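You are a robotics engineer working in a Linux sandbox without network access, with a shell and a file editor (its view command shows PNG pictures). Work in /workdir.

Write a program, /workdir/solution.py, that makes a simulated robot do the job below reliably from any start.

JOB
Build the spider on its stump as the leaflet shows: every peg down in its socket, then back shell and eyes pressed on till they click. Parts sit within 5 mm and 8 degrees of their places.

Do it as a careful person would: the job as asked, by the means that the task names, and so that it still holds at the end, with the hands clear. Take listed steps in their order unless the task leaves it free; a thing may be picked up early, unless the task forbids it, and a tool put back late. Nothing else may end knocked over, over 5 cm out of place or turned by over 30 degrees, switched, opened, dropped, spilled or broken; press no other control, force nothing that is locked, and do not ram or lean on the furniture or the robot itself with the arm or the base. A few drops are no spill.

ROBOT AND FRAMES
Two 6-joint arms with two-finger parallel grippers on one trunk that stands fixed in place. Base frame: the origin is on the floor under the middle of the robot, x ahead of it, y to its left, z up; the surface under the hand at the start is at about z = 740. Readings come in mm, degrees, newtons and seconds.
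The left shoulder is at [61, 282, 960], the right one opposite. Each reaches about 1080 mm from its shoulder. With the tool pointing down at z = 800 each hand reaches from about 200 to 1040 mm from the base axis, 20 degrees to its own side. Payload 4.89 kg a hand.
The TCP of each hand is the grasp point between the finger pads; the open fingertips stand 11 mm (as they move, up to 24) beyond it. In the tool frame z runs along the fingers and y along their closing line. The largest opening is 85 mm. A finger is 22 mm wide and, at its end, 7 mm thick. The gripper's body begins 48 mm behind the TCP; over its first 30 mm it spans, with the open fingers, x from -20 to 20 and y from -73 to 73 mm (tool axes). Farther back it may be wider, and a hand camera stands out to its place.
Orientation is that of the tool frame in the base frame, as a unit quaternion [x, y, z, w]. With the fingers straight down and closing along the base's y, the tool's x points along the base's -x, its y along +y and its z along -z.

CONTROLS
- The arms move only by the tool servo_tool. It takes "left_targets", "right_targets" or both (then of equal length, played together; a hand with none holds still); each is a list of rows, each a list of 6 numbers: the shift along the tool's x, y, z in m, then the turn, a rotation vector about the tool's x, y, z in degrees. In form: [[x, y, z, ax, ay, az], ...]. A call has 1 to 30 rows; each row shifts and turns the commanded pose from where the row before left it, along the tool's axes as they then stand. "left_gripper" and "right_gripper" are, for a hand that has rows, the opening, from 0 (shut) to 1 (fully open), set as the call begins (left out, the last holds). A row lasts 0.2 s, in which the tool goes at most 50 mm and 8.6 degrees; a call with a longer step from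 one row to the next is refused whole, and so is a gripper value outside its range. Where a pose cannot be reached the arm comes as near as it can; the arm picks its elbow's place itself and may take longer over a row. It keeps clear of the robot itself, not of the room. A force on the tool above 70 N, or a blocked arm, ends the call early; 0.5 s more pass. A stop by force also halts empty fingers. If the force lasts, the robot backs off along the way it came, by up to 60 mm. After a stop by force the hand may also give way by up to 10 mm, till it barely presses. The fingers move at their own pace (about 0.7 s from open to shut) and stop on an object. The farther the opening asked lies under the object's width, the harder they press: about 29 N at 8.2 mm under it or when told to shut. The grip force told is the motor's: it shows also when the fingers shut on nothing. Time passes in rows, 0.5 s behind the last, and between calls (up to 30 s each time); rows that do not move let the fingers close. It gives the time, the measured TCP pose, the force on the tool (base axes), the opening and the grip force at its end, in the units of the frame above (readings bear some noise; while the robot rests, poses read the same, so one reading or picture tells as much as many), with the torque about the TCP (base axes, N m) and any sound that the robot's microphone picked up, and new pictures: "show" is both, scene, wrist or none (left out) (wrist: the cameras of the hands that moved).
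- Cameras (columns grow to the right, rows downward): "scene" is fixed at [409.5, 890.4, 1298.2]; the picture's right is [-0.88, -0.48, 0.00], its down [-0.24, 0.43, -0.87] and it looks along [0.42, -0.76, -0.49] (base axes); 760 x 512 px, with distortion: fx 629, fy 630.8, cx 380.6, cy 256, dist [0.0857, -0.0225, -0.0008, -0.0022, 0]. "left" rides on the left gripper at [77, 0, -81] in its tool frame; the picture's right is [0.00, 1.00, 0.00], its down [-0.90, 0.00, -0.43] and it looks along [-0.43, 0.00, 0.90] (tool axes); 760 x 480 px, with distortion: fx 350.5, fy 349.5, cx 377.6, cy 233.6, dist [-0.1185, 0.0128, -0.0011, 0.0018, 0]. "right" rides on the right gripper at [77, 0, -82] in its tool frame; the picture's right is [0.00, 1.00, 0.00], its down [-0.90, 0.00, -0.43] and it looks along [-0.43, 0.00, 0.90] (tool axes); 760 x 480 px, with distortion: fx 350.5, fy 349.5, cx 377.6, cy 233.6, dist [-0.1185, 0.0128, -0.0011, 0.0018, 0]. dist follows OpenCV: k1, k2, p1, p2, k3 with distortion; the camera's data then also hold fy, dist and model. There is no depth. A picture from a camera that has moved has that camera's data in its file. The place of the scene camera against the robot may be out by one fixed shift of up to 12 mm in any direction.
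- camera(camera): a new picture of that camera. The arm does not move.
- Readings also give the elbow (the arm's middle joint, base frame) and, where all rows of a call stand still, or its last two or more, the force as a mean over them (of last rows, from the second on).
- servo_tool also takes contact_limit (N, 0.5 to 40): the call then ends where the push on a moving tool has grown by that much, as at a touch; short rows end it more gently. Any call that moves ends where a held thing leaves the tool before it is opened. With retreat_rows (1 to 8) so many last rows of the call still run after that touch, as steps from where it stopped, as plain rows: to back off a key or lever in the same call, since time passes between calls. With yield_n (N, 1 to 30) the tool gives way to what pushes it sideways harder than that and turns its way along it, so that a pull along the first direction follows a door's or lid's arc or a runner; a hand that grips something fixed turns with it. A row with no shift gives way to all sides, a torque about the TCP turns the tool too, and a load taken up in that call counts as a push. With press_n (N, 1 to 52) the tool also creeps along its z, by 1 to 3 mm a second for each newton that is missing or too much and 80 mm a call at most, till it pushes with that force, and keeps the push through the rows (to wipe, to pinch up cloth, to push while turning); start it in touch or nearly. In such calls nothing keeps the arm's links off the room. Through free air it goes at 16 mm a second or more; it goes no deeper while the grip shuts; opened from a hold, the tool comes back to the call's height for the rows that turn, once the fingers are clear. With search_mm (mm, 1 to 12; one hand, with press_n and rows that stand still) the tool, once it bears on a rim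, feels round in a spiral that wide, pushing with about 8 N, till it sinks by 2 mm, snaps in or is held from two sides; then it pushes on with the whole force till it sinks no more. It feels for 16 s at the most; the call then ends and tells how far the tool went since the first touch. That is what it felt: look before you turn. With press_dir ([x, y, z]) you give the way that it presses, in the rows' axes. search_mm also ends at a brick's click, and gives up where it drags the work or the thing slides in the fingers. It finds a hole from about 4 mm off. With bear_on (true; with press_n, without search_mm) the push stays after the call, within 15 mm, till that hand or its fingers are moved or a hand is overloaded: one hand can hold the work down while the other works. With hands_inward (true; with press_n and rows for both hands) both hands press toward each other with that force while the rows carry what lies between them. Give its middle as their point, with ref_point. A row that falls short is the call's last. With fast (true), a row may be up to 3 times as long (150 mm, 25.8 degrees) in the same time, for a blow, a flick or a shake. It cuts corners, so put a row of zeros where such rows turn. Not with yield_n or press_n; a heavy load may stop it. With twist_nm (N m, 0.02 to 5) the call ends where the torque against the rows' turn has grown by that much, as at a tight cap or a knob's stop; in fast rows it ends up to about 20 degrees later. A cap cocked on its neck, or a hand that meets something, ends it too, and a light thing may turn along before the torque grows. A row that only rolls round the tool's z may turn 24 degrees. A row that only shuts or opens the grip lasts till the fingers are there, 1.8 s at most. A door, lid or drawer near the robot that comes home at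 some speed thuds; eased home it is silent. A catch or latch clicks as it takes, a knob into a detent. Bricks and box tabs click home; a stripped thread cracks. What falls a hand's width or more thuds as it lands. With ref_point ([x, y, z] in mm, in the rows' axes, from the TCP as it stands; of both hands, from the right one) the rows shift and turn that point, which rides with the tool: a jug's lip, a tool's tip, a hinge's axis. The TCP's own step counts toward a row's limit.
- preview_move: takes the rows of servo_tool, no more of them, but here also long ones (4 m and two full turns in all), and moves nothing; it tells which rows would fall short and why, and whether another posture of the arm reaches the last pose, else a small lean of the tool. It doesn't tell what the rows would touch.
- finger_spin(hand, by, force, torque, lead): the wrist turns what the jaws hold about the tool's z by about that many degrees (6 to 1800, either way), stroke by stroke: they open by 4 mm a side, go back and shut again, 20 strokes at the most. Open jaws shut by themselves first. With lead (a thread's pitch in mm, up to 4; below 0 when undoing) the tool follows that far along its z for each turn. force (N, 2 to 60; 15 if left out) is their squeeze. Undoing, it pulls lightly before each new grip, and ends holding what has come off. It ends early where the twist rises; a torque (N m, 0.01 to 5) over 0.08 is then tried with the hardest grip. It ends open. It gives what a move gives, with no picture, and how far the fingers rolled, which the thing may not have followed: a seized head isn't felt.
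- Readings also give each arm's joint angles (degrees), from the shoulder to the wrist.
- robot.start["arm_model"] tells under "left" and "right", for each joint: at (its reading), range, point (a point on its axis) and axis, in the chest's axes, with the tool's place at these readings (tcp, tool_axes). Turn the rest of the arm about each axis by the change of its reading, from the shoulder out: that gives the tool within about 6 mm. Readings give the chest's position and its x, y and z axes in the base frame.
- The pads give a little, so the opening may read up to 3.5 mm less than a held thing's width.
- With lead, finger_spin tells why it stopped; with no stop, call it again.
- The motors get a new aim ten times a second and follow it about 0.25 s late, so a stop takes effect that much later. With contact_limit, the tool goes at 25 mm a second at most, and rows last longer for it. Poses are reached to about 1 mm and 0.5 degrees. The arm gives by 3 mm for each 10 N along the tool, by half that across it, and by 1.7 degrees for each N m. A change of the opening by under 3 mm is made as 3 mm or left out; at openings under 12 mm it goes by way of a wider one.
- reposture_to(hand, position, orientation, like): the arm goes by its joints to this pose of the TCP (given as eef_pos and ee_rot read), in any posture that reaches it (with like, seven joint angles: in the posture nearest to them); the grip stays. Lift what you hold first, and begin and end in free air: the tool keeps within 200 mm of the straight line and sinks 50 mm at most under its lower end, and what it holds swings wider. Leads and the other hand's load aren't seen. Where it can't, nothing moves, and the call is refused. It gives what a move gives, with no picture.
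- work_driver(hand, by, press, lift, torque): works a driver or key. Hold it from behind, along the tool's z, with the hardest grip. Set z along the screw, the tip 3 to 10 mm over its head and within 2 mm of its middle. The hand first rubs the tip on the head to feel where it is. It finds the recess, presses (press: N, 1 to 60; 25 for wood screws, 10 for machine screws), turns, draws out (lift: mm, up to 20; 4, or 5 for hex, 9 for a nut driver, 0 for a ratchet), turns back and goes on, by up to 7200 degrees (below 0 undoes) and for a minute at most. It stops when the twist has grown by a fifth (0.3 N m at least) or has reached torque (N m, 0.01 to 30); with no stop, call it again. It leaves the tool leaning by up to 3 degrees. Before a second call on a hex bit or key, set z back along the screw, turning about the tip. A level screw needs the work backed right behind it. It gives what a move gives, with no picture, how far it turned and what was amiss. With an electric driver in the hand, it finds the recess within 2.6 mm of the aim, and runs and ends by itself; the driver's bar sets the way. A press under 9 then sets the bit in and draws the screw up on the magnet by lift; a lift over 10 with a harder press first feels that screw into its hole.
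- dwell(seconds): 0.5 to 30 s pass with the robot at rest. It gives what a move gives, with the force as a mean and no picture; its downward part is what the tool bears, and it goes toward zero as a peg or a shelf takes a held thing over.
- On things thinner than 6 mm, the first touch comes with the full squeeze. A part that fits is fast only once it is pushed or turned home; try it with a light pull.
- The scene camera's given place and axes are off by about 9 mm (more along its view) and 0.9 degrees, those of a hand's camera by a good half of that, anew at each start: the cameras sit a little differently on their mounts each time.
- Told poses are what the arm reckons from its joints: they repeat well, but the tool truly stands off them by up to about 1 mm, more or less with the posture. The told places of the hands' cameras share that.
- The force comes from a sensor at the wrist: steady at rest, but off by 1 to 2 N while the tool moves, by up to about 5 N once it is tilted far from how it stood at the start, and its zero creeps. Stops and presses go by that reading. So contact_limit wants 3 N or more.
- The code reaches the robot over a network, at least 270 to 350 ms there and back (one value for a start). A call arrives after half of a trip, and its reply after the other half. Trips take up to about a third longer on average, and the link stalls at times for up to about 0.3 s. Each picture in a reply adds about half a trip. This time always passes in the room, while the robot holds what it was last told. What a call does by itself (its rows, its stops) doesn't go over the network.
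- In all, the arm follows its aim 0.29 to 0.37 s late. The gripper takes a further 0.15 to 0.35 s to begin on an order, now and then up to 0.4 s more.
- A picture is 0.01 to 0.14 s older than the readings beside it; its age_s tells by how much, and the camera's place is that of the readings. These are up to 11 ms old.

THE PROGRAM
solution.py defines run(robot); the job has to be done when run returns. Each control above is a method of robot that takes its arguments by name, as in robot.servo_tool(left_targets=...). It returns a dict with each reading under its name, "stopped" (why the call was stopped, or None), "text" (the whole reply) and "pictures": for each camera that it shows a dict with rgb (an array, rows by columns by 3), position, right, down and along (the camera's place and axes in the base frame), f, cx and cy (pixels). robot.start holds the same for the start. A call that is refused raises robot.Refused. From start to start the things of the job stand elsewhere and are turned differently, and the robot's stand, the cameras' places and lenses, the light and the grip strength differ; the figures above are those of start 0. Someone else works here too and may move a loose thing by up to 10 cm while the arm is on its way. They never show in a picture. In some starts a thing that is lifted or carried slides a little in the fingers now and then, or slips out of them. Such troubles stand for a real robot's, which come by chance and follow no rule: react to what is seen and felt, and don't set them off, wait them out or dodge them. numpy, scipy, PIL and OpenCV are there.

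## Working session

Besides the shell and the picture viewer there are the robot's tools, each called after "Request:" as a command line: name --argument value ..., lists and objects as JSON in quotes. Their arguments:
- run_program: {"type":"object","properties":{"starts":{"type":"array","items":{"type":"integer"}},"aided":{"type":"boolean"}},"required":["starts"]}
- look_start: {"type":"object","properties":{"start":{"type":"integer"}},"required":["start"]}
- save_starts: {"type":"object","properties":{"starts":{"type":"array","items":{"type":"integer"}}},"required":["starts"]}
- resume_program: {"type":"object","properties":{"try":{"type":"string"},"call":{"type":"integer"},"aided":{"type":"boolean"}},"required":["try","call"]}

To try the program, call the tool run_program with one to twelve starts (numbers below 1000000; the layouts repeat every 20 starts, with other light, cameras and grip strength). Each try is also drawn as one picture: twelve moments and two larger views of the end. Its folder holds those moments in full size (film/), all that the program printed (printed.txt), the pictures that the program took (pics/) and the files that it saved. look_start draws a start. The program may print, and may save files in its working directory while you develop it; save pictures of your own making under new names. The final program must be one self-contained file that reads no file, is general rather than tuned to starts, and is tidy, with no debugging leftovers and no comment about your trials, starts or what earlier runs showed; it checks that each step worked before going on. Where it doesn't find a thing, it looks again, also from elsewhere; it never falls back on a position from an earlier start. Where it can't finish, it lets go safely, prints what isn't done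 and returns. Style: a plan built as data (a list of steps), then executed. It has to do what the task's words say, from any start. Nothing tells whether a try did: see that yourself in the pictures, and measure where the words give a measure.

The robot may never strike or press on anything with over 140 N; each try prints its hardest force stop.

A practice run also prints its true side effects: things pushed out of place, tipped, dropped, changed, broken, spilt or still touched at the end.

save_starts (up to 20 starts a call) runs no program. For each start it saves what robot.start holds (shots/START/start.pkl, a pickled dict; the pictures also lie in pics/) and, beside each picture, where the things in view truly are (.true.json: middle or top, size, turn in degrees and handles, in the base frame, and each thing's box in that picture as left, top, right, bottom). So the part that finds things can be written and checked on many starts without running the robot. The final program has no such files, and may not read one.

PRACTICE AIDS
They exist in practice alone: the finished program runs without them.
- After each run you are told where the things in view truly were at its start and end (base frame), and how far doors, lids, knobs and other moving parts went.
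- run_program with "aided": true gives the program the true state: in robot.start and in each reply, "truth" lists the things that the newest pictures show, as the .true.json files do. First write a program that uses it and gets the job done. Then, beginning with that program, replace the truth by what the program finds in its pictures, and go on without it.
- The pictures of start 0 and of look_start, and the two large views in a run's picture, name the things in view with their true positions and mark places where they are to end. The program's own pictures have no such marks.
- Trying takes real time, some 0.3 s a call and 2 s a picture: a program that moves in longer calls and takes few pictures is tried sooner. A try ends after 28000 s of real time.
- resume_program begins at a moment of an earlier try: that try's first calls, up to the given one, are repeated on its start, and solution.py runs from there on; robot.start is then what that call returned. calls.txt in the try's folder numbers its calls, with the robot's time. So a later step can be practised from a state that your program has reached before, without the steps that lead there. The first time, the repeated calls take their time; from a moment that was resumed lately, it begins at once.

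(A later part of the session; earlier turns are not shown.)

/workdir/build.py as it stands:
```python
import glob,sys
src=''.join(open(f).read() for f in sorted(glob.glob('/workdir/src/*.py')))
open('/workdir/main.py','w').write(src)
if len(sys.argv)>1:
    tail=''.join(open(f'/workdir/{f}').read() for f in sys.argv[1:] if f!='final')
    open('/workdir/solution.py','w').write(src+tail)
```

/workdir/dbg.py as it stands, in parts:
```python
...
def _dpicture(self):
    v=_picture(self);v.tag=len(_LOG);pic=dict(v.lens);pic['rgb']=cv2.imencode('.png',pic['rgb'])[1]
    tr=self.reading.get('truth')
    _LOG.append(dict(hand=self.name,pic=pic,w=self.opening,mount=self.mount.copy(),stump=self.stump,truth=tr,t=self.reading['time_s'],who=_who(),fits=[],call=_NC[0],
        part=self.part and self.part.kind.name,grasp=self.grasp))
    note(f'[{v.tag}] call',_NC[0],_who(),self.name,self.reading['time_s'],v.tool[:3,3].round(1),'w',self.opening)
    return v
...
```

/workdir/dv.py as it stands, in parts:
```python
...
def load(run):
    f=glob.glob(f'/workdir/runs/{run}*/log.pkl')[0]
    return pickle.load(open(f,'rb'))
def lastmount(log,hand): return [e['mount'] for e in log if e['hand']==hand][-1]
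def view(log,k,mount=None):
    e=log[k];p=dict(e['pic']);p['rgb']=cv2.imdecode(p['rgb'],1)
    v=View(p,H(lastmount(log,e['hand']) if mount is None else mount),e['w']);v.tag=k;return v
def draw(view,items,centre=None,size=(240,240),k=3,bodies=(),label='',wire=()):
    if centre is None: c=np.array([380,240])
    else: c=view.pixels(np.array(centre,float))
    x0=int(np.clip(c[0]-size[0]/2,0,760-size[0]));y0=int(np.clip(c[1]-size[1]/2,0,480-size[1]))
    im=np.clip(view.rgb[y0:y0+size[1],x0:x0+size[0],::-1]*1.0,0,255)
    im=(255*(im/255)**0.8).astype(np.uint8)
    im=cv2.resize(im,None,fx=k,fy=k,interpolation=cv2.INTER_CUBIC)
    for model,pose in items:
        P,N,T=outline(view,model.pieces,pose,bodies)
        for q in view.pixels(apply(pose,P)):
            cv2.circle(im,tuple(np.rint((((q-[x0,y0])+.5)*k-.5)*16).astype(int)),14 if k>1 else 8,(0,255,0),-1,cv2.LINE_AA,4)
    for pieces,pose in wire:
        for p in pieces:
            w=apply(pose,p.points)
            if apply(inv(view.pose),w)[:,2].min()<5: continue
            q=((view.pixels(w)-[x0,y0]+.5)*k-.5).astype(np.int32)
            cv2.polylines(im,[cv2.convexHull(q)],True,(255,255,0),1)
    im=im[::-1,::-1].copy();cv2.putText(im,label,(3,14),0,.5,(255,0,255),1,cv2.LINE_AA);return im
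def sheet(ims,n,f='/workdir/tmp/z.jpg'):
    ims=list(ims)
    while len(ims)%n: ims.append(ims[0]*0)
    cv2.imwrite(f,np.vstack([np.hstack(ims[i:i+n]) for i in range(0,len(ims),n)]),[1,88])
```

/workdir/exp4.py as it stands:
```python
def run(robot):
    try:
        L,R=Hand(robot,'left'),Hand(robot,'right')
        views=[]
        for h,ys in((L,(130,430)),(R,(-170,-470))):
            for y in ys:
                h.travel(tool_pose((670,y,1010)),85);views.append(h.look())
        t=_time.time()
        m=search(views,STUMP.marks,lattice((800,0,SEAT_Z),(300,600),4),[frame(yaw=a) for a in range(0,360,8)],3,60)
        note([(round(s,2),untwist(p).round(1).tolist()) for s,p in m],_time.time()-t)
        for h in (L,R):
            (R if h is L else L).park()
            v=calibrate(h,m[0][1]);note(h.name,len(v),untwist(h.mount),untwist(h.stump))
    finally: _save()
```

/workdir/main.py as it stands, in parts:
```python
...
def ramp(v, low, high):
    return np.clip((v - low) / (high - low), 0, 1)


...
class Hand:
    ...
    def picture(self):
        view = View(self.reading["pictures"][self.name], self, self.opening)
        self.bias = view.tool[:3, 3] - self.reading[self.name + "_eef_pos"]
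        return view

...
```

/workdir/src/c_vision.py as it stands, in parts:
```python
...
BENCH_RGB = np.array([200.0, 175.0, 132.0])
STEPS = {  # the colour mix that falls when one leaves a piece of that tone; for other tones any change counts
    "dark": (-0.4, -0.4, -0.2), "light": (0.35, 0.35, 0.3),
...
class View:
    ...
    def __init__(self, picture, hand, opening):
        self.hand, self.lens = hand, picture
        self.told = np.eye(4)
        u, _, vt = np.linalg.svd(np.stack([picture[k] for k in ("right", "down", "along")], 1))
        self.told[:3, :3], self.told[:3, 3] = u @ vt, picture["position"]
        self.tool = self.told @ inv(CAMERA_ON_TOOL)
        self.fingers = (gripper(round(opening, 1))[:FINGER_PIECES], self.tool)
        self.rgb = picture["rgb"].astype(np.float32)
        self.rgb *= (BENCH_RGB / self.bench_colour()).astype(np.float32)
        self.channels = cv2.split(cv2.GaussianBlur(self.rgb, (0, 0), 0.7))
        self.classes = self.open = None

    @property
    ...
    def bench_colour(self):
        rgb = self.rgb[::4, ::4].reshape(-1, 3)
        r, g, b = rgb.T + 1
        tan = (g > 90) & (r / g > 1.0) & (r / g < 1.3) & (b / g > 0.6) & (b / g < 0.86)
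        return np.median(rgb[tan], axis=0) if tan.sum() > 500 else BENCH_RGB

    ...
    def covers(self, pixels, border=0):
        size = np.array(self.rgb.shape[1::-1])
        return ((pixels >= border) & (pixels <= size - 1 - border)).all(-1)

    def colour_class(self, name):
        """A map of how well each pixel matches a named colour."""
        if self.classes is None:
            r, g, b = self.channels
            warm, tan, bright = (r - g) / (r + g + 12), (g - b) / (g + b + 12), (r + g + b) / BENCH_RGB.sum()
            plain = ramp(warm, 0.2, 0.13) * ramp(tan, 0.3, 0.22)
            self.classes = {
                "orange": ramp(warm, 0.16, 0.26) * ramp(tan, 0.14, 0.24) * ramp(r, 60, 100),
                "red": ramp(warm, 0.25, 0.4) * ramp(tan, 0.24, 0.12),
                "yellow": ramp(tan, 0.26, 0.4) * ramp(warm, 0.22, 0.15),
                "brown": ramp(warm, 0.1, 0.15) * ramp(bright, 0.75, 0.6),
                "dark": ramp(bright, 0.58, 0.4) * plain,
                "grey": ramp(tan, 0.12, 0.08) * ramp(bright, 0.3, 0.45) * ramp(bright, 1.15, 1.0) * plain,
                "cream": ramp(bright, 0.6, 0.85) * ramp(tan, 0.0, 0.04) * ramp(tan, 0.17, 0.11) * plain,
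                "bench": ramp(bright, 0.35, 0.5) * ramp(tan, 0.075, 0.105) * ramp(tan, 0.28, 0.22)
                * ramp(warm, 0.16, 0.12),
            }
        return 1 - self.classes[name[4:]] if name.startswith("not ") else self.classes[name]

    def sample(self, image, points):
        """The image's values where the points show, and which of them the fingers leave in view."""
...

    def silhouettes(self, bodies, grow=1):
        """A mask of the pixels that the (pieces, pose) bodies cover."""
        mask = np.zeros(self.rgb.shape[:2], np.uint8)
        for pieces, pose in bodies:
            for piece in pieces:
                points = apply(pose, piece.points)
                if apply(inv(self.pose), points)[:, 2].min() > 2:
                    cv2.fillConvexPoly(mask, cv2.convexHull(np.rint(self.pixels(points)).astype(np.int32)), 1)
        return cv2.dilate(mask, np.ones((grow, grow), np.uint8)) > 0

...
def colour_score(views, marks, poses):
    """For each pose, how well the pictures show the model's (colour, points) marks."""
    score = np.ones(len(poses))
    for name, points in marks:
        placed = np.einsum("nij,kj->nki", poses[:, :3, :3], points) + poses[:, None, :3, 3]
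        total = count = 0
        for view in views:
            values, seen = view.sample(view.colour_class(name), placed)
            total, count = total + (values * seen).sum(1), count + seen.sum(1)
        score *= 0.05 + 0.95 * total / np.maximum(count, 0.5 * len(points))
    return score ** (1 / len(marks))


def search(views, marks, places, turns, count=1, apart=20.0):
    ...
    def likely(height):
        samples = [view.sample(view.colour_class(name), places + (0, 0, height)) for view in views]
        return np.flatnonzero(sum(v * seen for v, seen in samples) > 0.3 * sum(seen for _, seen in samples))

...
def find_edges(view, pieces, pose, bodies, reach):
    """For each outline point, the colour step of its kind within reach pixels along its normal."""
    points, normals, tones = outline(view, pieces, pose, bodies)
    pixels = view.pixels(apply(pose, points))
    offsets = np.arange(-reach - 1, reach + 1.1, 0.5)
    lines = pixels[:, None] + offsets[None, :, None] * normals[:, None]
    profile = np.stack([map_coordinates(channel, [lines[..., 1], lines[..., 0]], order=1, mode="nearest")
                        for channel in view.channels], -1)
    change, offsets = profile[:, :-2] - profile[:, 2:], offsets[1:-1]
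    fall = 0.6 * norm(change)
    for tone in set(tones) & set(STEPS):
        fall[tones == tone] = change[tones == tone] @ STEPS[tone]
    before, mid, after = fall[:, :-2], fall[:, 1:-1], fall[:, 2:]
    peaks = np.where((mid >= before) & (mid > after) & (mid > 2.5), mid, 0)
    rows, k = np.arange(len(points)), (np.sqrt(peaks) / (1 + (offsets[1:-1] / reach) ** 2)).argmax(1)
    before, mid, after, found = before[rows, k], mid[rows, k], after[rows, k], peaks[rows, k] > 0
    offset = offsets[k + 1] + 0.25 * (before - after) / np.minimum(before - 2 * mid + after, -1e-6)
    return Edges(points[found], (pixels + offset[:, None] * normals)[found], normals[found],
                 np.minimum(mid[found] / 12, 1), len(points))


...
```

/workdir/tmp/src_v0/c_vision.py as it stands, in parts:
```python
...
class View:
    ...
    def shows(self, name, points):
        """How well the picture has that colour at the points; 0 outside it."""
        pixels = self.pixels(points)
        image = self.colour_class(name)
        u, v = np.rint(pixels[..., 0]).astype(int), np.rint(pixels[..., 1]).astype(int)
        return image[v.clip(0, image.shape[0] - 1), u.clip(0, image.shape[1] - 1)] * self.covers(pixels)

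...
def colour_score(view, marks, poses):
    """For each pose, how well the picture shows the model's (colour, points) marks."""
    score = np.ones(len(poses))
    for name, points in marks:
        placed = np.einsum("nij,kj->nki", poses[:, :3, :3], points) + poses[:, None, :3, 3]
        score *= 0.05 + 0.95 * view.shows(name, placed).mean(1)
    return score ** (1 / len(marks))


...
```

Request:
run_program --starts '[0,1,2,3,4,5,6,7,8,9]' --aided true

```text
start 0: the program ran to its end; ended at 109 s after 36 calls; force stops 0; side effects: none; picture: runs/010_start0/film.png
truly, at the start (base frame, mm): long spider leg middle [832.0, 396.0, 783.0], turned 0.0 degrees; long spider leg middle [832.0, 486.0, 783.0], turned 0.0 degrees; long spider leg middle [832.0, -144.0, 783.0], turned 0.0 degrees; long spider leg middle [832.0, -234.0, 783.0], turned 0.0 degrees; short spider leg middle [823.0, 351.0, 779.0], turned 0.0 degrees; short spider leg middle [823.0, 441.0, 779.0], turned 0.0 degrees; short spider leg middle [823.0, -99.0, 779.0], turned 0.0 degrees; short spider leg middle [823.0, -189.0, 779.0], turned 0.0 degrees; spider feeler middle [803.0, 306.0, 775.0], turned 0.0 degrees; spider feeler middle [803.0, -54.0, 775.0], turned 0.0 degrees; spider abdomen middle [824.0, 556.0, 794.0], turned 0.0 degrees; back shell middle [688.0, -291.0, 755.0], turned -36.0 degrees; spider eye middle [953.0, -306.0, 748.0], turned -24.0 degrees; spider eye middle [887.0, 5.0, 748.0], turned -48.0 degrees
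truly, at the end (base frame, mm): long spider leg middle [832.0, 396.0, 783.0], turned 0.0 degrees; long spider leg middle [832.0, 486.0, 783.0], turned 0.0 degrees; long spider leg middle [832.0, -144.0, 783.0], turned 0.0 degrees; short spider leg middle [823.0, 351.0, 779.0], turned 0.0 degrees; short spider leg middle [823.0, 441.0, 779.0], turned 0.0 degrees; short spider leg middle [823.0, -99.0, 779.0], turned 0.0 degrees; spider feeler middle [803.0, 306.0, 775.0], turned 0.0 degrees; spider feeler middle [803.0, -54.0, 775.0], turned 0.0 degrees; spider abdomen middle [824.0, 556.0, 794.0], turned 0.0 degrees; back shell middle [688.0, -291.0, 755.0], turned -36.0 degrees; spider eye middle [887.0, 5.0, 748.0], turned -48.0 degrees; spider leaflet middle [1155.0, 125.0, 873.0], turned -89.0 degrees

start 1: the program ran to its end; ended at 112 s after 38 calls; force stops 0; side effects: none; picture: runs/010_start1/film.png
truly, at the start (base frame, mm): long spider leg middle [832.0, 296.0, 783.0], turned 0.0 degrees; long spider leg middle [832.0, 386.0, 783.0], turned 0.0 degrees; long spider leg middle [832.0, -244.0, 783.0], turned 0.0 degrees; long spider leg middle [832.0, -334.0, 783.0], turned 0.0 degrees; short spider leg middle [823.0, 251.0, 779.0], turned 0.0 degrees; short spider leg middle [823.0, 341.0, 779.0], turned 0.0 degrees; short spider leg middle [823.0, -199.0, 779.0], turned 0.0 degrees; short spider leg middle [823.0, -289.0, 779.0], turned 0.0 degrees; spider feeler middle [803.0, 206.0, 775.0], turned 0.0 degrees; spider feeler middle [803.0, -154.0, 775.0], turned 0.0 degrees; spider abdomen middle [824.0, 456.0, 794.0], turned 0.0 degrees; back shell middle [635.0, -386.0, 755.0], turned 32.0 degrees; spider eye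 middle [817.0, -424.0, 748.0], turned -104.0 degrees; spider eye middle [987.0, -342.0, 748.0], turned -24.0 degrees
truly, at the end (base frame, mm): long spider leg middle [832.0, 296.0, 783.0], turned 0.0 degrees; long spider leg middle [832.0, 386.0, 783.0], turned 0.0 degrees; long spider leg middle [832.0, -244.0, 783.0], turned 0.0 degrees; long spider leg middle [832.0, -334.0, 783.0], turned 0.0 degrees; short spider leg middle [823.0, 251.0, 779.0], turned 0.0 degrees; short spider leg middle [823.0, 341.0, 779.0], turned 0.0 degrees; short spider leg middle [823.0, -199.0, 779.0], turned 0.0 degrees; short spider leg middle [823.0, -289.0, 779.0], turned 0.0 degrees; spider feeler middle [803.0, 206.0, 775.0], turned 0.0 degrees; spider feeler middle [803.0, -154.0, 775.0], turned 0.0 degrees; spider abdomen middle [824.0, 456.0, 794.0], turned 0.0 degrees; back shell middle [635.0, -386.0, 755.0], turned 32.0 degrees; spider eye middle [817.0, -424.0, 748.0], turned -104.0 degrees; spider leaflet middle [1023.0, 124.0, 873.0], turned -89.0 degrees

start 2: the program ran to its end; ended at 118 s after 38 calls; force stops 0; side effects: none; picture: runs/010_start2/film.png
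truly, at the start (base frame, mm): long spider leg middle [832.0, 196.0, 783.0], turned 0.0 degrees; long spider leg middle [832.0, 286.0, 783.0], turned 0.0 degrees; long spider leg middle [832.0, -344.0, 783.0], turned 0.0 degrees; long spider leg middle [832.0, -434.0, 783.0], turned 0.0 degrees; short spider leg middle [823.0, 151.0, 779.0], turned 0.0 degrees; short spider leg middle [823.0, 241.0, 779.0], turned 0.0 degrees; short spider leg middle [823.0, -299.0, 779.0], turned 0.0 degrees; short spider leg middle [823.0, -389.0, 779.0], turned 0.0 degrees; spider feeler middle [803.0, 106.0, 775.0], turned 0.0 degrees; spider feeler middle [803.0, -254.0, 775.0], turned 0.0 degrees; spider abdomen middle [824.0, 356.0, 794.0], turned 0.0 degrees; back shell middle [1039.0, -476.0, 755.0], turned 176.0 degrees; spider eye middle [840.0, -474.0, 748.0], turned 84.0 degrees; spider eye middle [898.0, -208.0, 748.0], turned -85.0 degrees
truly, at the end (base frame, mm): long spider leg middle [832.0, 196.0, 783.0], turned 0.0 degrees; long spider leg middle [832.0, 286.0, 783.0], turned 0.0 degrees; long spider leg middle [832.0, -344.0, 783.0], turned 0.0 degrees; long spider leg middle [832.0, -434.0, 783.0], turned 0.0 degrees; short spider leg middle [823.0, 151.0, 779.0], turned 0.0 degrees; short spider leg middle [823.0, 241.0, 779.0], turned 0.0 degrees; short spider leg middle [823.0, -389.0, 779.0], turned 0.0 degrees; spider feeler middle [803.0, 106.0, 775.0], turned 0.0 degrees; spider feeler middle [803.0, -254.0, 775.0], turned 0.0 degrees; spider abdomen middle [824.0, 356.0, 794.0], turned 0.0 degrees; back shell middle [1039.0, -476.0, 755.0], turned 176.0 degrees; spider eye middle [840.0, -474.0, 748.0], turned 84.0 degrees; spider eye middle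 [898.0, -208.0, 748.0], turned -85.0 degrees; spider leaflet middle [1112.0, -95.0, 873.0], turned -100.0 degrees

start 3: the program ran to its end; ended at 134 s after 43 calls; force stops 0; side effects: none; picture: runs/010_start3/film.png
truly, at the start (base frame, mm): long spider leg middle [832.0, 246.0, 783.0], turned 0.0 degrees; long spider leg middle [832.0, 336.0, 783.0], turned 0.0 degrees; long spider leg middle [832.0, -294.0, 783.0], turned 0.0 degrees; long spider leg middle [832.0, -384.0, 783.0], turned 0.0 degrees; short spider leg middle [823.0, 201.0, 779.0], turned 0.0 degrees; short spider leg middle [823.0, 291.0, 779.0], turned 0.0 degrees; short spider leg middle [823.0, -249.0, 779.0], turned 0.0 degrees; short spider leg middle [823.0, -339.0, 779.0], turned 0.0 degrees; spider feeler middle [803.0, 156.0, 775.0], turned 0.0 degrees; spider feeler middle [803.0, -204.0, 775.0], turned 0.0 degrees; spider abdomen middle [824.0, 406.0, 794.0], turned 0.0 degrees; back shell middle [607.0, -411.0, 755.0], turned -131.0 degrees; spider eye middle [681.0, -369.0, 748.0], turned -111.0 degrees; spider eye middle [870.0, -522.0, 748.0], turned 150.0 degrees
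truly, at the end (base frame, mm): long spider leg middle [832.0, 246.0, 783.0], turned 0.0 degrees; long spider leg middle [832.0, 336.0, 783.0], turned 0.0 degrees; long spider leg middle [832.0, -294.0, 783.0], turned 0.0 degrees; long spider leg middle [832.0, -384.0, 783.0], turned 0.0 degrees; short spider leg middle [823.0, 201.0, 779.0], turned 0.0 degrees; short spider leg middle [823.0, 291.0, 779.0], turned 0.0 degrees; short spider leg middle [823.0, -249.0, 779.0], turned 0.0 degrees; short spider leg middle [823.0, -339.0, 779.0], turned 0.0 degrees; spider feeler middle [803.0, 156.0, 775.0], turned 0.0 degrees; spider feeler middle [803.0, -204.0, 775.0], turned 0.0 degrees; spider abdomen middle [824.0, 406.0, 794.0], turned 0.0 degrees; back shell middle [607.0, -411.0, 755.0], turned -131.0 degrees; spider eye middle [681.0, -369.0, 748.0], turned -111.0 degrees; spider eye middle [870.0, -522.0, 748.0], turned 150.0 degrees; spider leaflet middle [1082.0, -69.0, 873.0], turned -94.0 degrees

start 4: the program ran to its end; ended at 105 s after 36 calls; force stops 0; side effects: none; picture: runs/010_start4/film.png
truly, at the start (base frame, mm): long spider leg middle [832.0, 396.0, 783.0], turned 0.0 degrees; long spider leg middle [832.0, 486.0, 783.0], turned 0.0 degrees; long spider leg middle [832.0, -144.0, 783.0], turned 0.0 degrees; long spider leg middle [832.0, -234.0, 783.0], turned 0.0 degrees; short spider leg middle [823.0, 351.0, 779.0], turned 0.0 degrees; short spider leg middle [823.0, 441.0, 779.0], turned 0.0 degrees; short spider leg middle [823.0, -99.0, 779.0], turned 0.0 degrees; short spider leg middle [823.0, -189.0, 779.0], turned 0.0 degrees; spider feeler middle [803.0, 306.0, 775.0], turned 0.0 degrees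; spider feeler middle [803.0, -54.0, 775.0], turned 0.0 degrees; spider abdomen middle [824.0, 556.0, 794.0], turned 0.0 degrees; back shell middle [685.0, -85.0, 755.0], turned -69.0 degrees; spider eye middle [875.0, -358.0, 748.0], turned 151.0 degrees; spider eye middle [1097.0, -310.0, 748.0], turned -64.0 degrees
truly, at the end (base frame, mm): long spider leg middle [832.0, 396.0, 783.0], turned 0.0 degrees; long spider leg middle [832.0, 486.0, 783.0], turned 0.0 degrees; long spider leg middle [832.0, -144.0, 783.0], turned 0.0 degrees; short spider leg middle [823.0, 351.0, 779.0], turned 0.0 degrees; short spider leg middle [823.0, 441.0, 779.0], turned 0.0 degrees; spider feeler middle [803.0, 306.0, 775.0], turned 0.0 degrees; spider feeler middle [803.0, -54.0, 775.0], turned 0.0 degrees; spider abdomen middle [824.0, 556.0, 794.0], turned 0.0 degrees; back shell middle [685.0, -85.0, 755.0], turned -69.0 degrees; spider eye middle [875.0, -358.0, 748.0], turned 151.0 degrees; spider eye middle [1097.0, -310.0, 748.0], turned -64.0 degrees; spider leaflet middle [1116.0, 63.0, 873.0], turned -93.0 degrees

start 5: the program ran to its end; ended at 117 s after 38 calls; force stops 0; side effects: none; picture: runs/010_start5/film.png
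truly, at the start (base frame, mm): long spider leg middle [832.0, 296.0, 783.0], turned 0.0 degrees; long spider leg middle [832.0, 386.0, 783.0], turned 0.0 degrees; long spider leg middle [832.0, -244.0, 783.0], turned 0.0 degrees; long spider leg middle [832.0, -334.0, 783.0], turned 0.0 degrees; short spider leg middle [823.0, 251.0, 779.0], turned 0.0 degrees; short spider leg middle [823.0, 341.0, 779.0], turned 0.0 degrees; short spider leg middle [823.0, -199.0, 779.0], turned 0.0 degrees; short spider leg middle [823.0, -289.0, 779.0], turned 0.0 degrees; spider feeler middle [803.0, 206.0, 775.0], turned 0.0 degrees; spider feeler middle [803.0, -154.0, 775.0], turned 0.0 degrees; spider abdomen middle [824.0, 456.0, 794.0], turned 0.0 degrees; back shell middle [731.0, -442.0, 755.0], turned 73.0 degrees; spider eye middle [741.0, -327.0, 748.0], turned -69.0 degrees; spider eye middle [946.0, -310.0, 748.0], turned -149.0 degrees
truly, at the end (base frame, mm): long spider leg middle [832.0, 296.0, 783.0], turned 0.0 degrees; long spider leg middle [832.0, 386.0, 783.0], turned 0.0 degrees; long spider leg middle [832.0, -334.0, 783.0], turned 0.0 degrees; short spider leg middle [823.0, 251.0, 779.0], turned 0.0 degrees; short spider leg middle [823.0, 341.0, 779.0], turned 0.0 degrees; spider feeler middle [803.0, 206.0, 775.0], turned 0.0 degrees; spider feeler middle [803.0, -154.0, 775.0], turned 0.0 degrees; spider abdomen middle [824.0, 456.0, 794.0], turned 0.0 degrees; back shell middle [731.0, -442.0, 755.0], turned 73.0 degrees; spider eye middle [946.0, -310.0, 748.0], turned -149.0 degrees; spider leaflet middle [1127.0, 37.0, 873.0], turned -99.0 degrees

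start 6: the program ran to its end; ended at 123 s after 40 calls; force stops 0; side effects: none; picture: runs/010_start6/film.png
truly, at the start (base frame, mm): long spider leg middle [832.0, 346.0, 783.0], turned 0.0 degrees; long spider leg middle [832.0, 436.0, 783.0], turned 0.0 degrees; long spider leg middle [832.0, -194.0, 783.0], turned 0.0 degrees; long spider leg middle [832.0, -284.0, 783.0], turned 0.0 degrees; short spider leg middle [823.0, 301.0, 779.0], turned 0.0 degrees; short spider leg middle [823.0, 391.0, 779.0], turned 0.0 degrees; short spider leg middle [823.0, -149.0, 779.0], turned 0.0 degrees; short spider leg middle [823.0, -239.0, 779.0], turned 0.0 degrees; spider feeler middle [803.0, 256.0, 775.0], turned 0.0 degrees; spider feeler middle [803.0, -104.0, 775.0], turned 0.0 degrees; spider abdomen middle [824.0, 506.0, 794.0], turned 0.0 degrees; back shell middle [754.0, -418.0, 755.0], turned -90.0 degrees; spider eye middle [622.0, -254.0, 748.0], turned -163.0 degrees; spider eye middle [958.0, -212.0, 748.0], turned 13.0 degrees
truly, at the end (base frame, mm): long spider leg middle [832.0, 346.0, 783.0], turned 0.0 degrees; long spider leg middle [832.0, 436.0, 783.0], turned 0.0 degrees; long spider leg middle [832.0, -194.0, 783.0], turned 0.0 degrees; long spider leg middle [832.0, -284.0, 783.0], turned 0.0 degrees; short spider leg middle [823.0, 301.0, 779.0], turned 0.0 degrees; short spider leg middle [823.0, 391.0, 779.0], turned 0.0 degrees; short spider leg middle [823.0, -149.0, 779.0], turned 0.0 degrees; short spider leg middle [823.0, -239.0, 779.0], turned 0.0 degrees; spider feeler middle [803.0, 256.0, 775.0], turned 0.0 degrees; spider feeler middle [803.0, -104.0, 775.0], turned 0.0 degrees; spider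 abdomen middle [824.0, 506.0, 794.0], turned 0.0 degrees; back shell middle [754.0, -418.0, 755.0], turned -90.0 degrees; spider eye middle [958.0, -212.0, 748.0], turned 13.0 degrees; spider leaflet middle [1115.0, -30.0, 873.0], turned -98.0 degrees

start 7: the program did not end by itself; ended at 95 s after 32 calls; force stops 0; side effects: none; picture: runs/010_start7/film.png
truly, at the start (base frame, mm): long spider leg middle [832.0, 346.0, 783.0], turned 0.0 degrees; long spider leg middle [832.0, 436.0, 783.0], turned 0.0 degrees; long spider leg middle [832.0, -194.0, 783.0], turned 0.0 degrees; long spider leg middle [832.0, -284.0, 783.0], turned 0.0 degrees; short spider leg middle [823.0, 301.0, 779.0], turned 0.0 degrees; short spider leg middle [823.0, 391.0, 779.0], turned 0.0 degrees; short spider leg middle [823.0, -149.0, 779.0], turned 0.0 degrees; short spider leg middle [823.0, -239.0, 779.0], turned 0.0 degrees; spider feeler middle [803.0, 256.0, 775.0], turned 0.0 degrees; spider feeler middle [803.0, -104.0, 775.0], turned 0.0 degrees; spider abdomen middle [824.0, 506.0, 794.0], turned 0.0 degrees; back shell middle [644.0, -152.0, 755.0], turned -36.0 degrees; spider eye middle [770.0, -410.0, 748.0], turned -171.0 degrees; spider eye middle [993.0, -254.0, 748.0], turned -142.0 degrees
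truly, at the end (base frame, mm): long spider leg middle [832.0, 346.0, 783.0], turned 0.0 degrees; long spider leg middle [832.0, 436.0, 783.0], turned 0.0 degrees; long spider leg middle [832.0, -194.0, 783.0], turned 0.0 degrees; long spider leg middle [832.0, -284.0, 783.0], turned 0.0 degrees; short spider leg middle [823.0, 301.0, 779.0], turned 0.0 degrees; short spider leg middle [823.0, 391.0, 779.0], turned 0.0 degrees; short spider leg middle [823.0, -149.0, 779.0], turned 0.0 degrees; short spider leg middle [823.0, -239.0, 779.0], turned 0.0 degrees; spider feeler middle [803.0, 256.0, 775.0], turned 0.0 degrees; spider feeler middle [803.0, -104.0, 775.0], turned 0.0 degrees; spider abdomen middle [824.0, 506.0, 794.0], turned 0.0 degrees; back shell middle [644.0, -152.0, 755.0], turned -36.0 degrees; spider eye middle [770.0, -410.0, 748.0], turned -171.0 degrees; spider eye middle [993.0, -254.0, 748.0], turned -142.0 degrees; spider leaflet middle [1044.0, 46.0, 873.0], turned -99.0 degrees

start 8: the program ran to its end; ended at 122 s after 41 calls; force stops 0; side effects: none; picture: runs/010_start8/film.png
truly, at the start (base frame, mm): long spider leg middle [832.0, 296.0, 783.0], turned 0.0 degrees; long spider leg middle [832.0, 386.0, 783.0], turned 0.0 degrees; long spider leg middle [832.0, -244.0, 783.0], turned 0.0 degrees; long spider leg middle [832.0, -334.0, 783.0], turned 0.0 degrees; short spider leg middle [823.0, 251.0, 779.0], turned 0.0 degrees; short spider leg middle [823.0, 341.0, 779.0], turned 0.0 degrees; short spider leg middle [823.0, -199.0, 779.0], turned 0.0 degrees; short spider leg middle [823.0, -289.0, 779.0], turned 0.0 degrees; spider feeler middle [803.0, 206.0, 775.0], turned 0.0 degrees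; spider feeler middle [803.0, -154.0, 775.0], turned 0.0 degrees; spider abdomen middle [824.0, 456.0, 794.0], turned 0.0 degrees; back shell middle [901.0, -505.0, 755.0], turned 135.0 degrees; spider eye middle [945.0, -365.0, 748.0], turned -104.0 degrees; spider eye middle [872.0, -162.0, 748.0], turned 160.0 degrees
truly, at the end (base frame, mm): long spider leg middle [832.0, 296.0, 783.0], turned 0.0 degrees; long spider leg middle [832.0, 386.0, 783.0], turned 0.0 degrees; long spider leg middle [832.0, -244.0, 783.0], turned 0.0 degrees; long spider leg middle [832.0, -334.0, 783.0], turned 0.0 degrees; short spider leg middle [823.0, 251.0, 779.0], turned 0.0 degrees; short spider leg middle [823.0, 341.0, 779.0], turned 0.0 degrees; short spider leg middle [823.0, -199.0, 779.0], turned 0.0 degrees; short spider leg middle [823.0, -289.0, 779.0], turned 0.0 degrees; spider feeler middle [803.0, 206.0, 775.0], turned 0.0 degrees; spider feeler middle [803.0, -154.0, 775.0], turned 0.0 degrees; spider abdomen middle [824.0, 456.0, 794.0], turned 0.0 degrees; spider eye middle [945.0, -365.0, 748.0], turned -104.0 degrees; spider eye middle [872.0, -162.0, 748.0], turned 160.0 degrees; spider leaflet middle [1081.0, -43.0, 873.0], turned -93.0 degrees

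start 9: the program ran to its end; ended at 105 s after 36 calls; force stops 0; side effects: none; picture: runs/010_start9/film.png
truly, at the start (base frame, mm): long spider leg middle [832.0, 396.0, 783.0], turned 0.0 degrees; long spider leg middle [832.0, 486.0, 783.0], turned 0.0 degrees; long spider leg middle [832.0, -144.0, 783.0], turned 0.0 degrees; long spider leg middle [832.0, -234.0, 783.0], turned 0.0 degrees; short spider leg middle [823.0, 351.0, 779.0], turned 0.0 degrees; short spider leg middle [823.0, 441.0, 779.0], turned 0.0 degrees; short spider leg middle [823.0, -99.0, 779.0], turned 0.0 degrees; short spider leg middle [823.0, -189.0, 779.0], turned 0.0 degrees; spider feeler middle [803.0, 306.0, 775.0], turned 0.0 degrees; spider feeler middle [803.0, -54.0, 775.0], turned 0.0 degrees; spider abdomen middle [824.0, 556.0, 794.0], turned 0.0 degrees; back shell middle [924.0, -353.0, 755.0], turned -149.0 degrees; spider eye middle [752.0, -294.0, 748.0], turned -159.0 degrees; spider eye middle [644.0, -120.0, 748.0], turned -68.0 degrees
truly, at the end (base frame, mm): long spider leg middle [832.0, 396.0, 783.0], turned 0.0 degrees; long spider leg middle [832.0, 486.0, 783.0], turned 0.0 degrees; short spider leg middle [823.0, 351.0, 779.0], turned 0.0 degrees; short spider leg middle [823.0, 441.0, 779.0], turned 0.0 degrees; spider feeler middle [803.0, 306.0, 775.0], turned 0.0 degrees; spider feeler middle [803.0, -54.0, 775.0], turned 0.0 degrees; spider abdomen middle [824.0, 556.0, 794.0], turned 0.0 degrees; back shell middle [924.0, -353.0, 755.0], turned -149.0 degrees; spider eye middle [644.0, -120.0, 748.0], turned -68.0 degrees; spider leaflet middle [1102.0, 88.0, 873.0], turned -72.0 degrees
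```

```bash
cd /workdir; tail -5 runs/010_start7/printed.txt | cut -c1-300; tail -4 runs/010_start7/dev.txt | cut -c1-300; tail -3 runs/010_start7/calls.txt | cut -c1-300; for s in 0 1 2 3 4 5 6 7 8 9; do grep -v '^\[[0-9]*\] call' runs/010_start$s/dev.txt | cut -c1-200; done; python3 -c "
from dv import *
l=load('010_start1');print([t for t in l[3]['truth'] if 'leaflet' in t['name']] if isinstance(l[3]['truth'],list) else l[3]['truth'])"
```

```text
left 7 [0.21, 2.62, -2.19, -0.39, -0.38, -0.15] [824.51, 76.32, 781.85, 0.0, 0.0, -0.01]
[13] call 26 calibrate<run right 71.5 [820.9, 82.2, 870.8] w 85.2
[14] call 28 calibrate<run right 79.2 [776.3, 55.1, 845.4] w 85.2
[15] call 30 calibrate<run right 84.2 [808.1, 40.5, 845.2] w 85.2
30 84.2 s servo_tool
31 89.9 s servo_tool
32 94.8 s servo_tool
[(np.float64(0.78), [824.0, 128.0, 782.0, 0.0, 0.0, 0.0]), (np.float64(0.57), [848.6, 610.5, 782.0, 0.0, 0.0, 56.0]), (np.float64(0.54), [818.2, 538.8, 782.0, 0.0, 0.0, 40.0])] 3.62
left 7 [-3.46, 1.23, 4.39, 0.1, 0.2, -0.29] [825.92, 126.48, 782.72, 0.0, 0.0, -0.02]
right 6 [2.94, -0.49, -5.82, -0.4, 0.18, -0.03] [824.34, 125.56, 782.18, 0.0, 0.0, 0.08]
[(np.float64(0.82), [822.0, 20.0, 782.0, 0.0, 0.0, 0.0]), (np.float64(0.52), [811.5, 14.8, 782.0, 0.0, 0.0, 112.0]), (np.float64(0.49), [851.7, 476.3, 782.0, 0.0, 0.0, 40.0])] 3.08
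left 7 [5.33, -1.25, -4.36, -0.03, 0.49, -0.25] [823.78, 26.28, 782.56, 0.0, 0.0, -0.07]
right 7 [-0.06, 3.79, -7.71, -0.17, -0.06, -0.17] [825.5, 24.99, 782.45, 0.0, 0.0, -0.06]
[(np.float64(0.74), [826.0, -72.0, 782.0, 0.0, 0.0, 0.0]), (np.float64(0.69), [1048.9, 583.1, 782.0, 0.0, 0.0, 176.0]), (np.float64(0.65), [1070.5, 563.1, 782.0, 0.0, 0.0, -32.0])] 3.68
left 7 [0.85, 2.76, 1.49, -0.21, -0.36, 0.04] [825.8, -74.91, 782.58, 0.0, 0.0, -0.0]
right 7 [-2.25, -1.89, -7.96, -0.08, -0.3, -0.29] [825.15, -73.52, 782.35, 0.0, 0.0, -0.14]
[(np.float64(0.68), [829.3, -21.6, 782.0, 0.0, 0.0, -8.0]), (np.float64(0.52), [831.4, -23.8, 782.0, -0.0, -0.0, -96.0]), (np.float64(0.52), [827.6, -22.7, 782.0, 0.0, 0.0, 80.0])] 3.82
left 7 [3.77, -1.24, -0.26, 0.23, -0.33, 0.1] [826.14, -24.26, 782.64, 0.0, 0.0, 0.06]
right 7 [-4.88, 0.36, 9.24, -0.1, 0.37, -0.34] [824.86, -23.5, 783.5, 0.0, 0.0, -0.07]
[(np.float64(0.7), [832.0, 122.0, 782.0, 0.0, 0.0, 0.0]), (np.float64(0.55), [847.3, 603.5, 782.0, 0.0, 0.0, 64.0]), (np.float64(0.54), [817.7, 536.3, 782.0, 0.0, 0.0, 40.0])] 3.56
left 7 [2.8, -1.94, 4.58, 0.34, 0.15, 0.31] [825.85, 124.45, 782.17, 0.0, 0.0, 0.02]
right 6 [-0.59, -2.05, 10.89, -0.0, 0.03, 0.15] [825.23, 126.31, 782.75, 0.0, 0.0, -0.01]
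[(np.float64(0.73), [832.0, 18.0, 782.0, 0.0, 0.0, 0.0]), (np.float64(0.48), [826.0, 20.1, 782.0, 0.0, 0.0, 120.0]), (np.float64(0.46), [835.2, 420.9, 782.0, 0.0, 0.0, 24.0])] 3.44
left 7 [3.69, -1.89, 7.17, 0.42, 0.03, -0.39] [826.43, 26.89, 782.6, 0.0, 0.0, -0.25]
right 7 [-0.16, -3.17, -12.63, 0.53, 0.1, -0.25] [823.57, 26.11, 782.27, 0.0, 0.0, -0.31]
[(np.float64(0.82), [822.0, 80.0, 782.0, 0.0, 0.0, 0.0]), (np.float64(0.5), [819.7, 486.3, 782.0, 0.0, 0.0, 40.0]), (np.float64(0.46), [857.4, 542.7, 782.0, 0.0, 0.0, 48.0])] 1.98
left 7 [-1.93, 1.83, -1.54, 0.04, 0.12, -0.25] [823.97, 77.18, 782.11, 0.0, 0.0, 0.05]
right 7 [0.77, 0.54, 4.03, -0.05, -0.11, -0.19] [824.74, 75.43, 782.84, 0.0, 0.0, 0.04]
[(np.float64(0.71), [818.7, 81.3, 782.0, 0.0, 0.0, 0.0]), (np.float64(0.51), [814.6, 484.6, 782.0, 0.0, 0.0, 32.0]), (np.float64(0.51), [796.4, 474.1, 782.0, -0.0, -0.0, -144.0])] 2.44
left 7 [0.21, 2.62, -2.19, -0.39, -0.38, -0.15] [824.51, 76.32, 781.85, 0.0, 0.0, -0.01]
[(np.float64(0.82), [824.0, 22.0, 782.0, 0.0, 0.0, 0.0]), (np.float64(0.48), [763.6, 311.8, 782.0, 0.0, 0.0, 72.0]), (np.float64(0.47), [827.6, 24.7, 782.0, 0.0, 0.0, -80.0])] 3.32
left 7 [5.93, 3.84, 2.58, 0.08, -0.18, 0.1] [825.99, 26.67, 782.09, 0.0, 0.0, -0.03]
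right 7 [-3.61, -0.1, -4.86, -0.22, 0.43, -0.03] [824.46, 24.78, 782.44, 0.0, 0.0, -0.15]
[(np.float64(0.73), [824.0, 124.0, 782.0, 0.0, 0.0, 0.0]), (np.float64(0.53), [853.4, 592.7, 782.0, 0.0, 0.0, 48.0]), (np.float64(0.53), [808.6, 520.5, 782.0, 0.0, 0.0, 56.0])] 5.18
left 7 [3.41, -1.57, -6.66, -0.24, 0.24, -0.18] [825.02, 127.01, 782.23, 0.0, 0.0, -0.16]
right 6 [-10.11, 0.57, -1.99, -0.66, -0.26, -0.4] [824.43, 125.48, 781.97, 0.0, 0.0, 0.22]
[]
```

```bash
cd /workdir && ls -la runs/010_start7 runs/010_start7/pics | head -50; cat runs/010_start7/printed.txt; cat runs/010_start7/dev.txt | tail -8; ls -la runs/010_start6; free -m; df -h /workdir | tail -1
```

```text
runs/010_start7:
total 1672
drwxr-xr-x  4 agent agent    4096 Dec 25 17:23 .
drwxr-xr-x 21 agent agent    4096 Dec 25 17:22 ..
-rw-r--r--  1 agent agent     659 Jan  1  1970 calls.txt
-rw-r--r--  1 agent agent    1257 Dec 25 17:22 dev.txt
drwxr-xr-x  2 agent agent    4096 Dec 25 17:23 film
-rw-r--r--  1 agent agent 1646925 Jan  1  1970 film.png
drwxr-xr-x  2 agent agent    4096 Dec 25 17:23 pics
-rw-r--r--  1 agent agent       0 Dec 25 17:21 printed.txt
-rw-r--r--  1 agent agent   36630 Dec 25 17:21 solution.py

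runs/010_start7/pics:
total 9120
drwxr-xr-x 2 agent agent   4096 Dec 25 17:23 .
drwxr-xr-x 4 agent agent   4096 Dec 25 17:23 ..
-rw-r--r-- 1 agent agent    266 Jan  1  1970 000_left.json
-rw-r--r-- 1 agent agent 532692 Jan  1  1970 000_left.png
-rw-r--r-- 1 agent agent    273 Jan  1  1970 000_right.json
-rw-r--r-- 1 agent agent 443722 Jan  1  1970 000_right.png
-rw-r--r-- 1 agent agent    274 Jan  1  1970 000_scene.json
-rw-r--r-- 1 agent agent 633099 Jan  1  1970 000_scene.png
-rw-r--r-- 1 agent agent    265 Jan  1  1970 002_left.json
-rw-r--r-- 1 agent agent 531398 Jan  1  1970 002_left.png
-rw-r--r-- 1 agent agent    269 Jan  1  1970 005_left.json
-rw-r--r-- 1 agent agent 521522 Jan  1  1970 005_left.png
-rw-r--r-- 1 agent agent    273 Jan  1  1970 007_right.json
-rw-r--r-- 1 agent agent 435835 Jan  1  1970 007_right.png
-rw-r--r-- 1 agent agent    275 Jan  1  1970 010_right.json
-rw-r--r-- 1 agent agent 443656 Jan  1  1970 010_right.png
-rw-r--r-- 1 agent agent    271 Jan  1  1970 014_left.json
-rw-r--r-- 1 agent agent 545310 Jan  1  1970 014_left.png
-rw-r--r-- 1 agent agent    272 Jan  1  1970 018_left.json
-rw-r--r-- 1 agent agent 542537 Jan  1  1970 018_left.png
-rw-r--r-- 1 agent agent    270 Jan  1  1970 020_left.json
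-rw-r--r-- 1 agent agent 568330 Jan  1  1970 020_left.png
-rw-r--r-- 1 agent agent    270 Jan  1  1970 024_left.json
-rw-r--r-- 1 agent agent 559186 Jan  1  1970 024_left.png
-rw-r--r-- 1 agent agent    272 Jan  1  1970 027_left.json
-rw-r--r-- 1 agent agent 575455 Jan  1  1970 027_left.png
-rw-r--r-- 1 agent agent    273 Jan  1  1970 030_left.json
-rw-r--r-- 1 agent agent 538772 Jan  1  1970 030_left.png
-rw-r--r-- 1 agent agent    275 Jan  1  1970 033_left.json
-rw-r--r-- 1 agent agent 521914 Jan  1  1970 033_left.png
-rw-r--r-- 1 agent agent    270 Jan  1  1970 037_right.json
-rw-r--r-- 1 agent agent 449735 Jan  1  1970 037_right.png
-rw-r--r-- 1 agent agent    279 Jan  1  1970 041_right.json
-rw-r--r-- 1 agent agent 443151 Jan  1  1970 041_right.png
-rw-r--r-- 1 agent agent    273 Jan  1  1970 044_right.json
-rw-r--r-- 1 agent agent 451678 Jan  1  1970 044_right.png
[9] call 17 calibrate<run left 43.1 [805.2, 82.0, 857.7] w 85.2
[10] call 19 calibrate<run left 48.4 [800.9, 74.6, 872.2] w 85.2
[11] call 21 calibrate<run left 54.0 [808.2, 122.3, 845.2] w 85.2
[12] call 23 calibrate<run left 59.1 [777.0, 107.8, 845.3] w 85.2
left 7 [0.21, 2.62, -2.19, -0.39, -0.38, -0.15] [824.51, 76.32, 781.85, 0.0, 0.0, -0.01]
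[13] call 26 calibrate<run right 71.5 [820.9, 82.2, 870.8] w 85.2
[14] call 28 calibrate<run right 79.2 [776.3, 55.1, 845.4] w 85.2
[15] call 30 calibrate<run right 84.2 [808.1, 40.5, 845.2] w 85.2
total 10304
drwxr-xr-x  4 agent agent    4096 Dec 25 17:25 .
drwxr-xr-x 21 agent agent    4096 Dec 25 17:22 ..
-rw-r--r--  1 agent agent     836 Jan  1  1970 calls.txt
-rw-r--r--  1 agent agent    1673 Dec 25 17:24 dev.txt
drwxr-xr-x  2 agent agent    4096 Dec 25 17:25 film
-rw-r--r--  1 agent agent 1606627 Jan  1  1970 film.png
-rw-r--r--  1 agent agent 8877974 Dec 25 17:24 log.pkl
drwxr-xr-x  2 agent agent    4096 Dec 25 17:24 pics
-rw-r--r--  1 agent agent       0 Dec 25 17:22 printed.txt
-rw-r--r--  1 agent agent   36630 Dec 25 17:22 solution.py
               total        used        free      shared  buff/cache   available
Mem:            3984         356        3399          13         447        3627
Swap:              0           0           0
/dev/vda        252G  2.2G   79G   3% /
```

```bash
cd /workdir && python3 - <<'E'
p='src/c_vision.py';s=open(p).read()
s=s.replace('''STEPS = {''','''PLAIN = [("warmth", 0.2, 0.13), ("tan", 0.3, 0.22)]
COLOURS = {  # each a product of ramps: (feature, where it gives 0, where it gives 1)
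    "orange": [("warmth", 0.16, 0.26), ("tan", 0.14, 0.24), ("light", 0.2, 0.35)],
    "red": [("warmth", 0.25, 0.4), ("tan", 0.24, 0.12)],
    "yellow": [("warmth", 0.22, 0.15), ("tan", 0.26, 0.4)],
    "brown": [("warmth", 0.1, 0.15), ("light", 0.75, 0.6)],
    "dark": PLAIN + [("light", 0.58, 0.4)],
    "grey": PLAIN + [("tan", 0.12, 0.08), ("light", 0.3, 0.45), ("light", 1.15, 1.0)],
    "cream": PLAIN + [("tan", 0.0, 0.04), ("tan", 0.17, 0.11), ("light", 0.6, 0.85)],
    "bench": [("warmth", 0.16, 0.12), ("tan", 0.075, 0.105), ("tan", 0.28, 0.22), ("light", 0.35, 0.5)],
}
STEPS = {''',1)
s=s.replace('''        self.rgb = picture["rgb"].astype(np.float32)
        self.rgb *= (BENCH_RGB / self.bench_colour()).astype(np.float32)
        self.channels = cv2.split(cv2.GaussianBlur(self.rgb, (0, 0), 0.7))
        self.classes = self.open = None
''','''        self.rgb = cv2.GaussianBlur(picture["rgb"].astype(np.float32), (0, 0), 0.7)
        self.rgb *= (BENCH_RGB / self.bench_colour()).astype(np.float32)
        self.open = ~self.silhouettes([self.fingers])
''')
a=s.index('    def colour_class(');b=s.index('    def silhouettes(')
s=s[:a]+'''    def shows(self, colour, points):
        """How well the picture matches a colour at the points, and which of them the fingers leave in view."""
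        pixels = self.pixels(points)
        u = np.rint(pixels[..., 0]).astype(int).clip(0, self.rgb.shape[1] - 1)
        v = np.rint(pixels[..., 1]).astype(int).clip(0, self.rgb.shape[0] - 1)
        r, g, b = np.moveaxis(self.rgb[v, u], -1, 0)
        features = {"warmth": (r - g) / (r + g + 12), "tan": (g - b) / (g + b + 12),
                    "light": (r + g + b) / BENCH_RGB.sum()}
        match = np.prod([ramp(features[name], *ends) for name, *ends in COLOURS[colour.split()[-1]]], axis=0)
        return 1 - match if colour.startswith("not ") else match, self.covers(pixels) & self.open[v, u]

'''+s[b:]
s=s.replace('''                        for channel in view.channels], -1)''','''                        for channel in np.moveaxis(view.rgb, -1, 0)], -1)''')
s=s.replace('view.sample(view.colour_class(name), placed)','view.shows(name, placed)')
s=s.replace('view.sample(view.colour_class(name), places + (0, 0, height))','view.shows(name, places + (0, 0, height))')
open(p,'w').write(s)
p='dbg.py';s=open(p).read()
s=s.replace("pic['rgb']=cv2.imencode('.png',pic['rgb'])[1]","pic['rgb']=None")
open(p,'w').write(s)
p='dv.py';s=open(p).read()
s=s.replace("""    return pickle.load(open(f,'rb'))""","""    log=pickle.load(open(f,'rb'))
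    for h in('left','right'):
        fs=sorted(glob.glob(f[:-7]+f'pics/*_{h}.png'),key=lambda n:int(n.split('/')[-1].split('_')[0]))
        for e,n in zip([e for e in log if e['hand']==h],fs): e['file']=n
    return log""")
s=s.replace("p['rgb']=cv2.imdecode(p['rgb'],1)","p['rgb']=cv2.imread(e['file'])[:,:,::-1]")
s=s.replace("im=np.clip(view.rgb[y0:y0+size[1],x0:x0+size[0],::-1]*1.0,0,255)","im=np.clip(view.lens['rgb'][y0:y0+size[1],x0:x0+size[0],::-1]*1.0,0,255)")
open(p,'w').write(s)
E
python3 build.py dbg.py exp4.py && python3 - <<'E'
from dv import *
l=load('010_start1');print([(t['name'],t['size']) for e in l for t in e['truth'] or [] if 'leaflet' in t['name']][:1])
print([ (cv2.imdecode(e['pic']['rgb'],1)==cv2.imread(e['file'])[:,:,::-1]).all() for e in l])
ims=[]
for r in('010_start1','010_start2'):
    l=load(r)
    ims+=[draw(view(l,k),[],size=(760,480),k=1)[::3*1,::3][:0] for k in ()]
    ims+=[cv2.resize(draw(view(l,k),[],size=(760,480),k=1),None,fx=.6,fy=.6,interpolation=cv2.INTER_AREA) for k in (3,2,4,5)]
sheet(ims,4)
E
```

```text
[('spider leaflet', [420.0, 193.0, 265.0])]
[np.True_, np.True_, np.True_, np.True_, np.True_, np.True_, np.True_, np.True_, np.True_, np.True_, np.True_, np.True_, np.True_, np.True_, np.True_, np.True_, np.True_, np.True_, np.True_, np.True_]
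```

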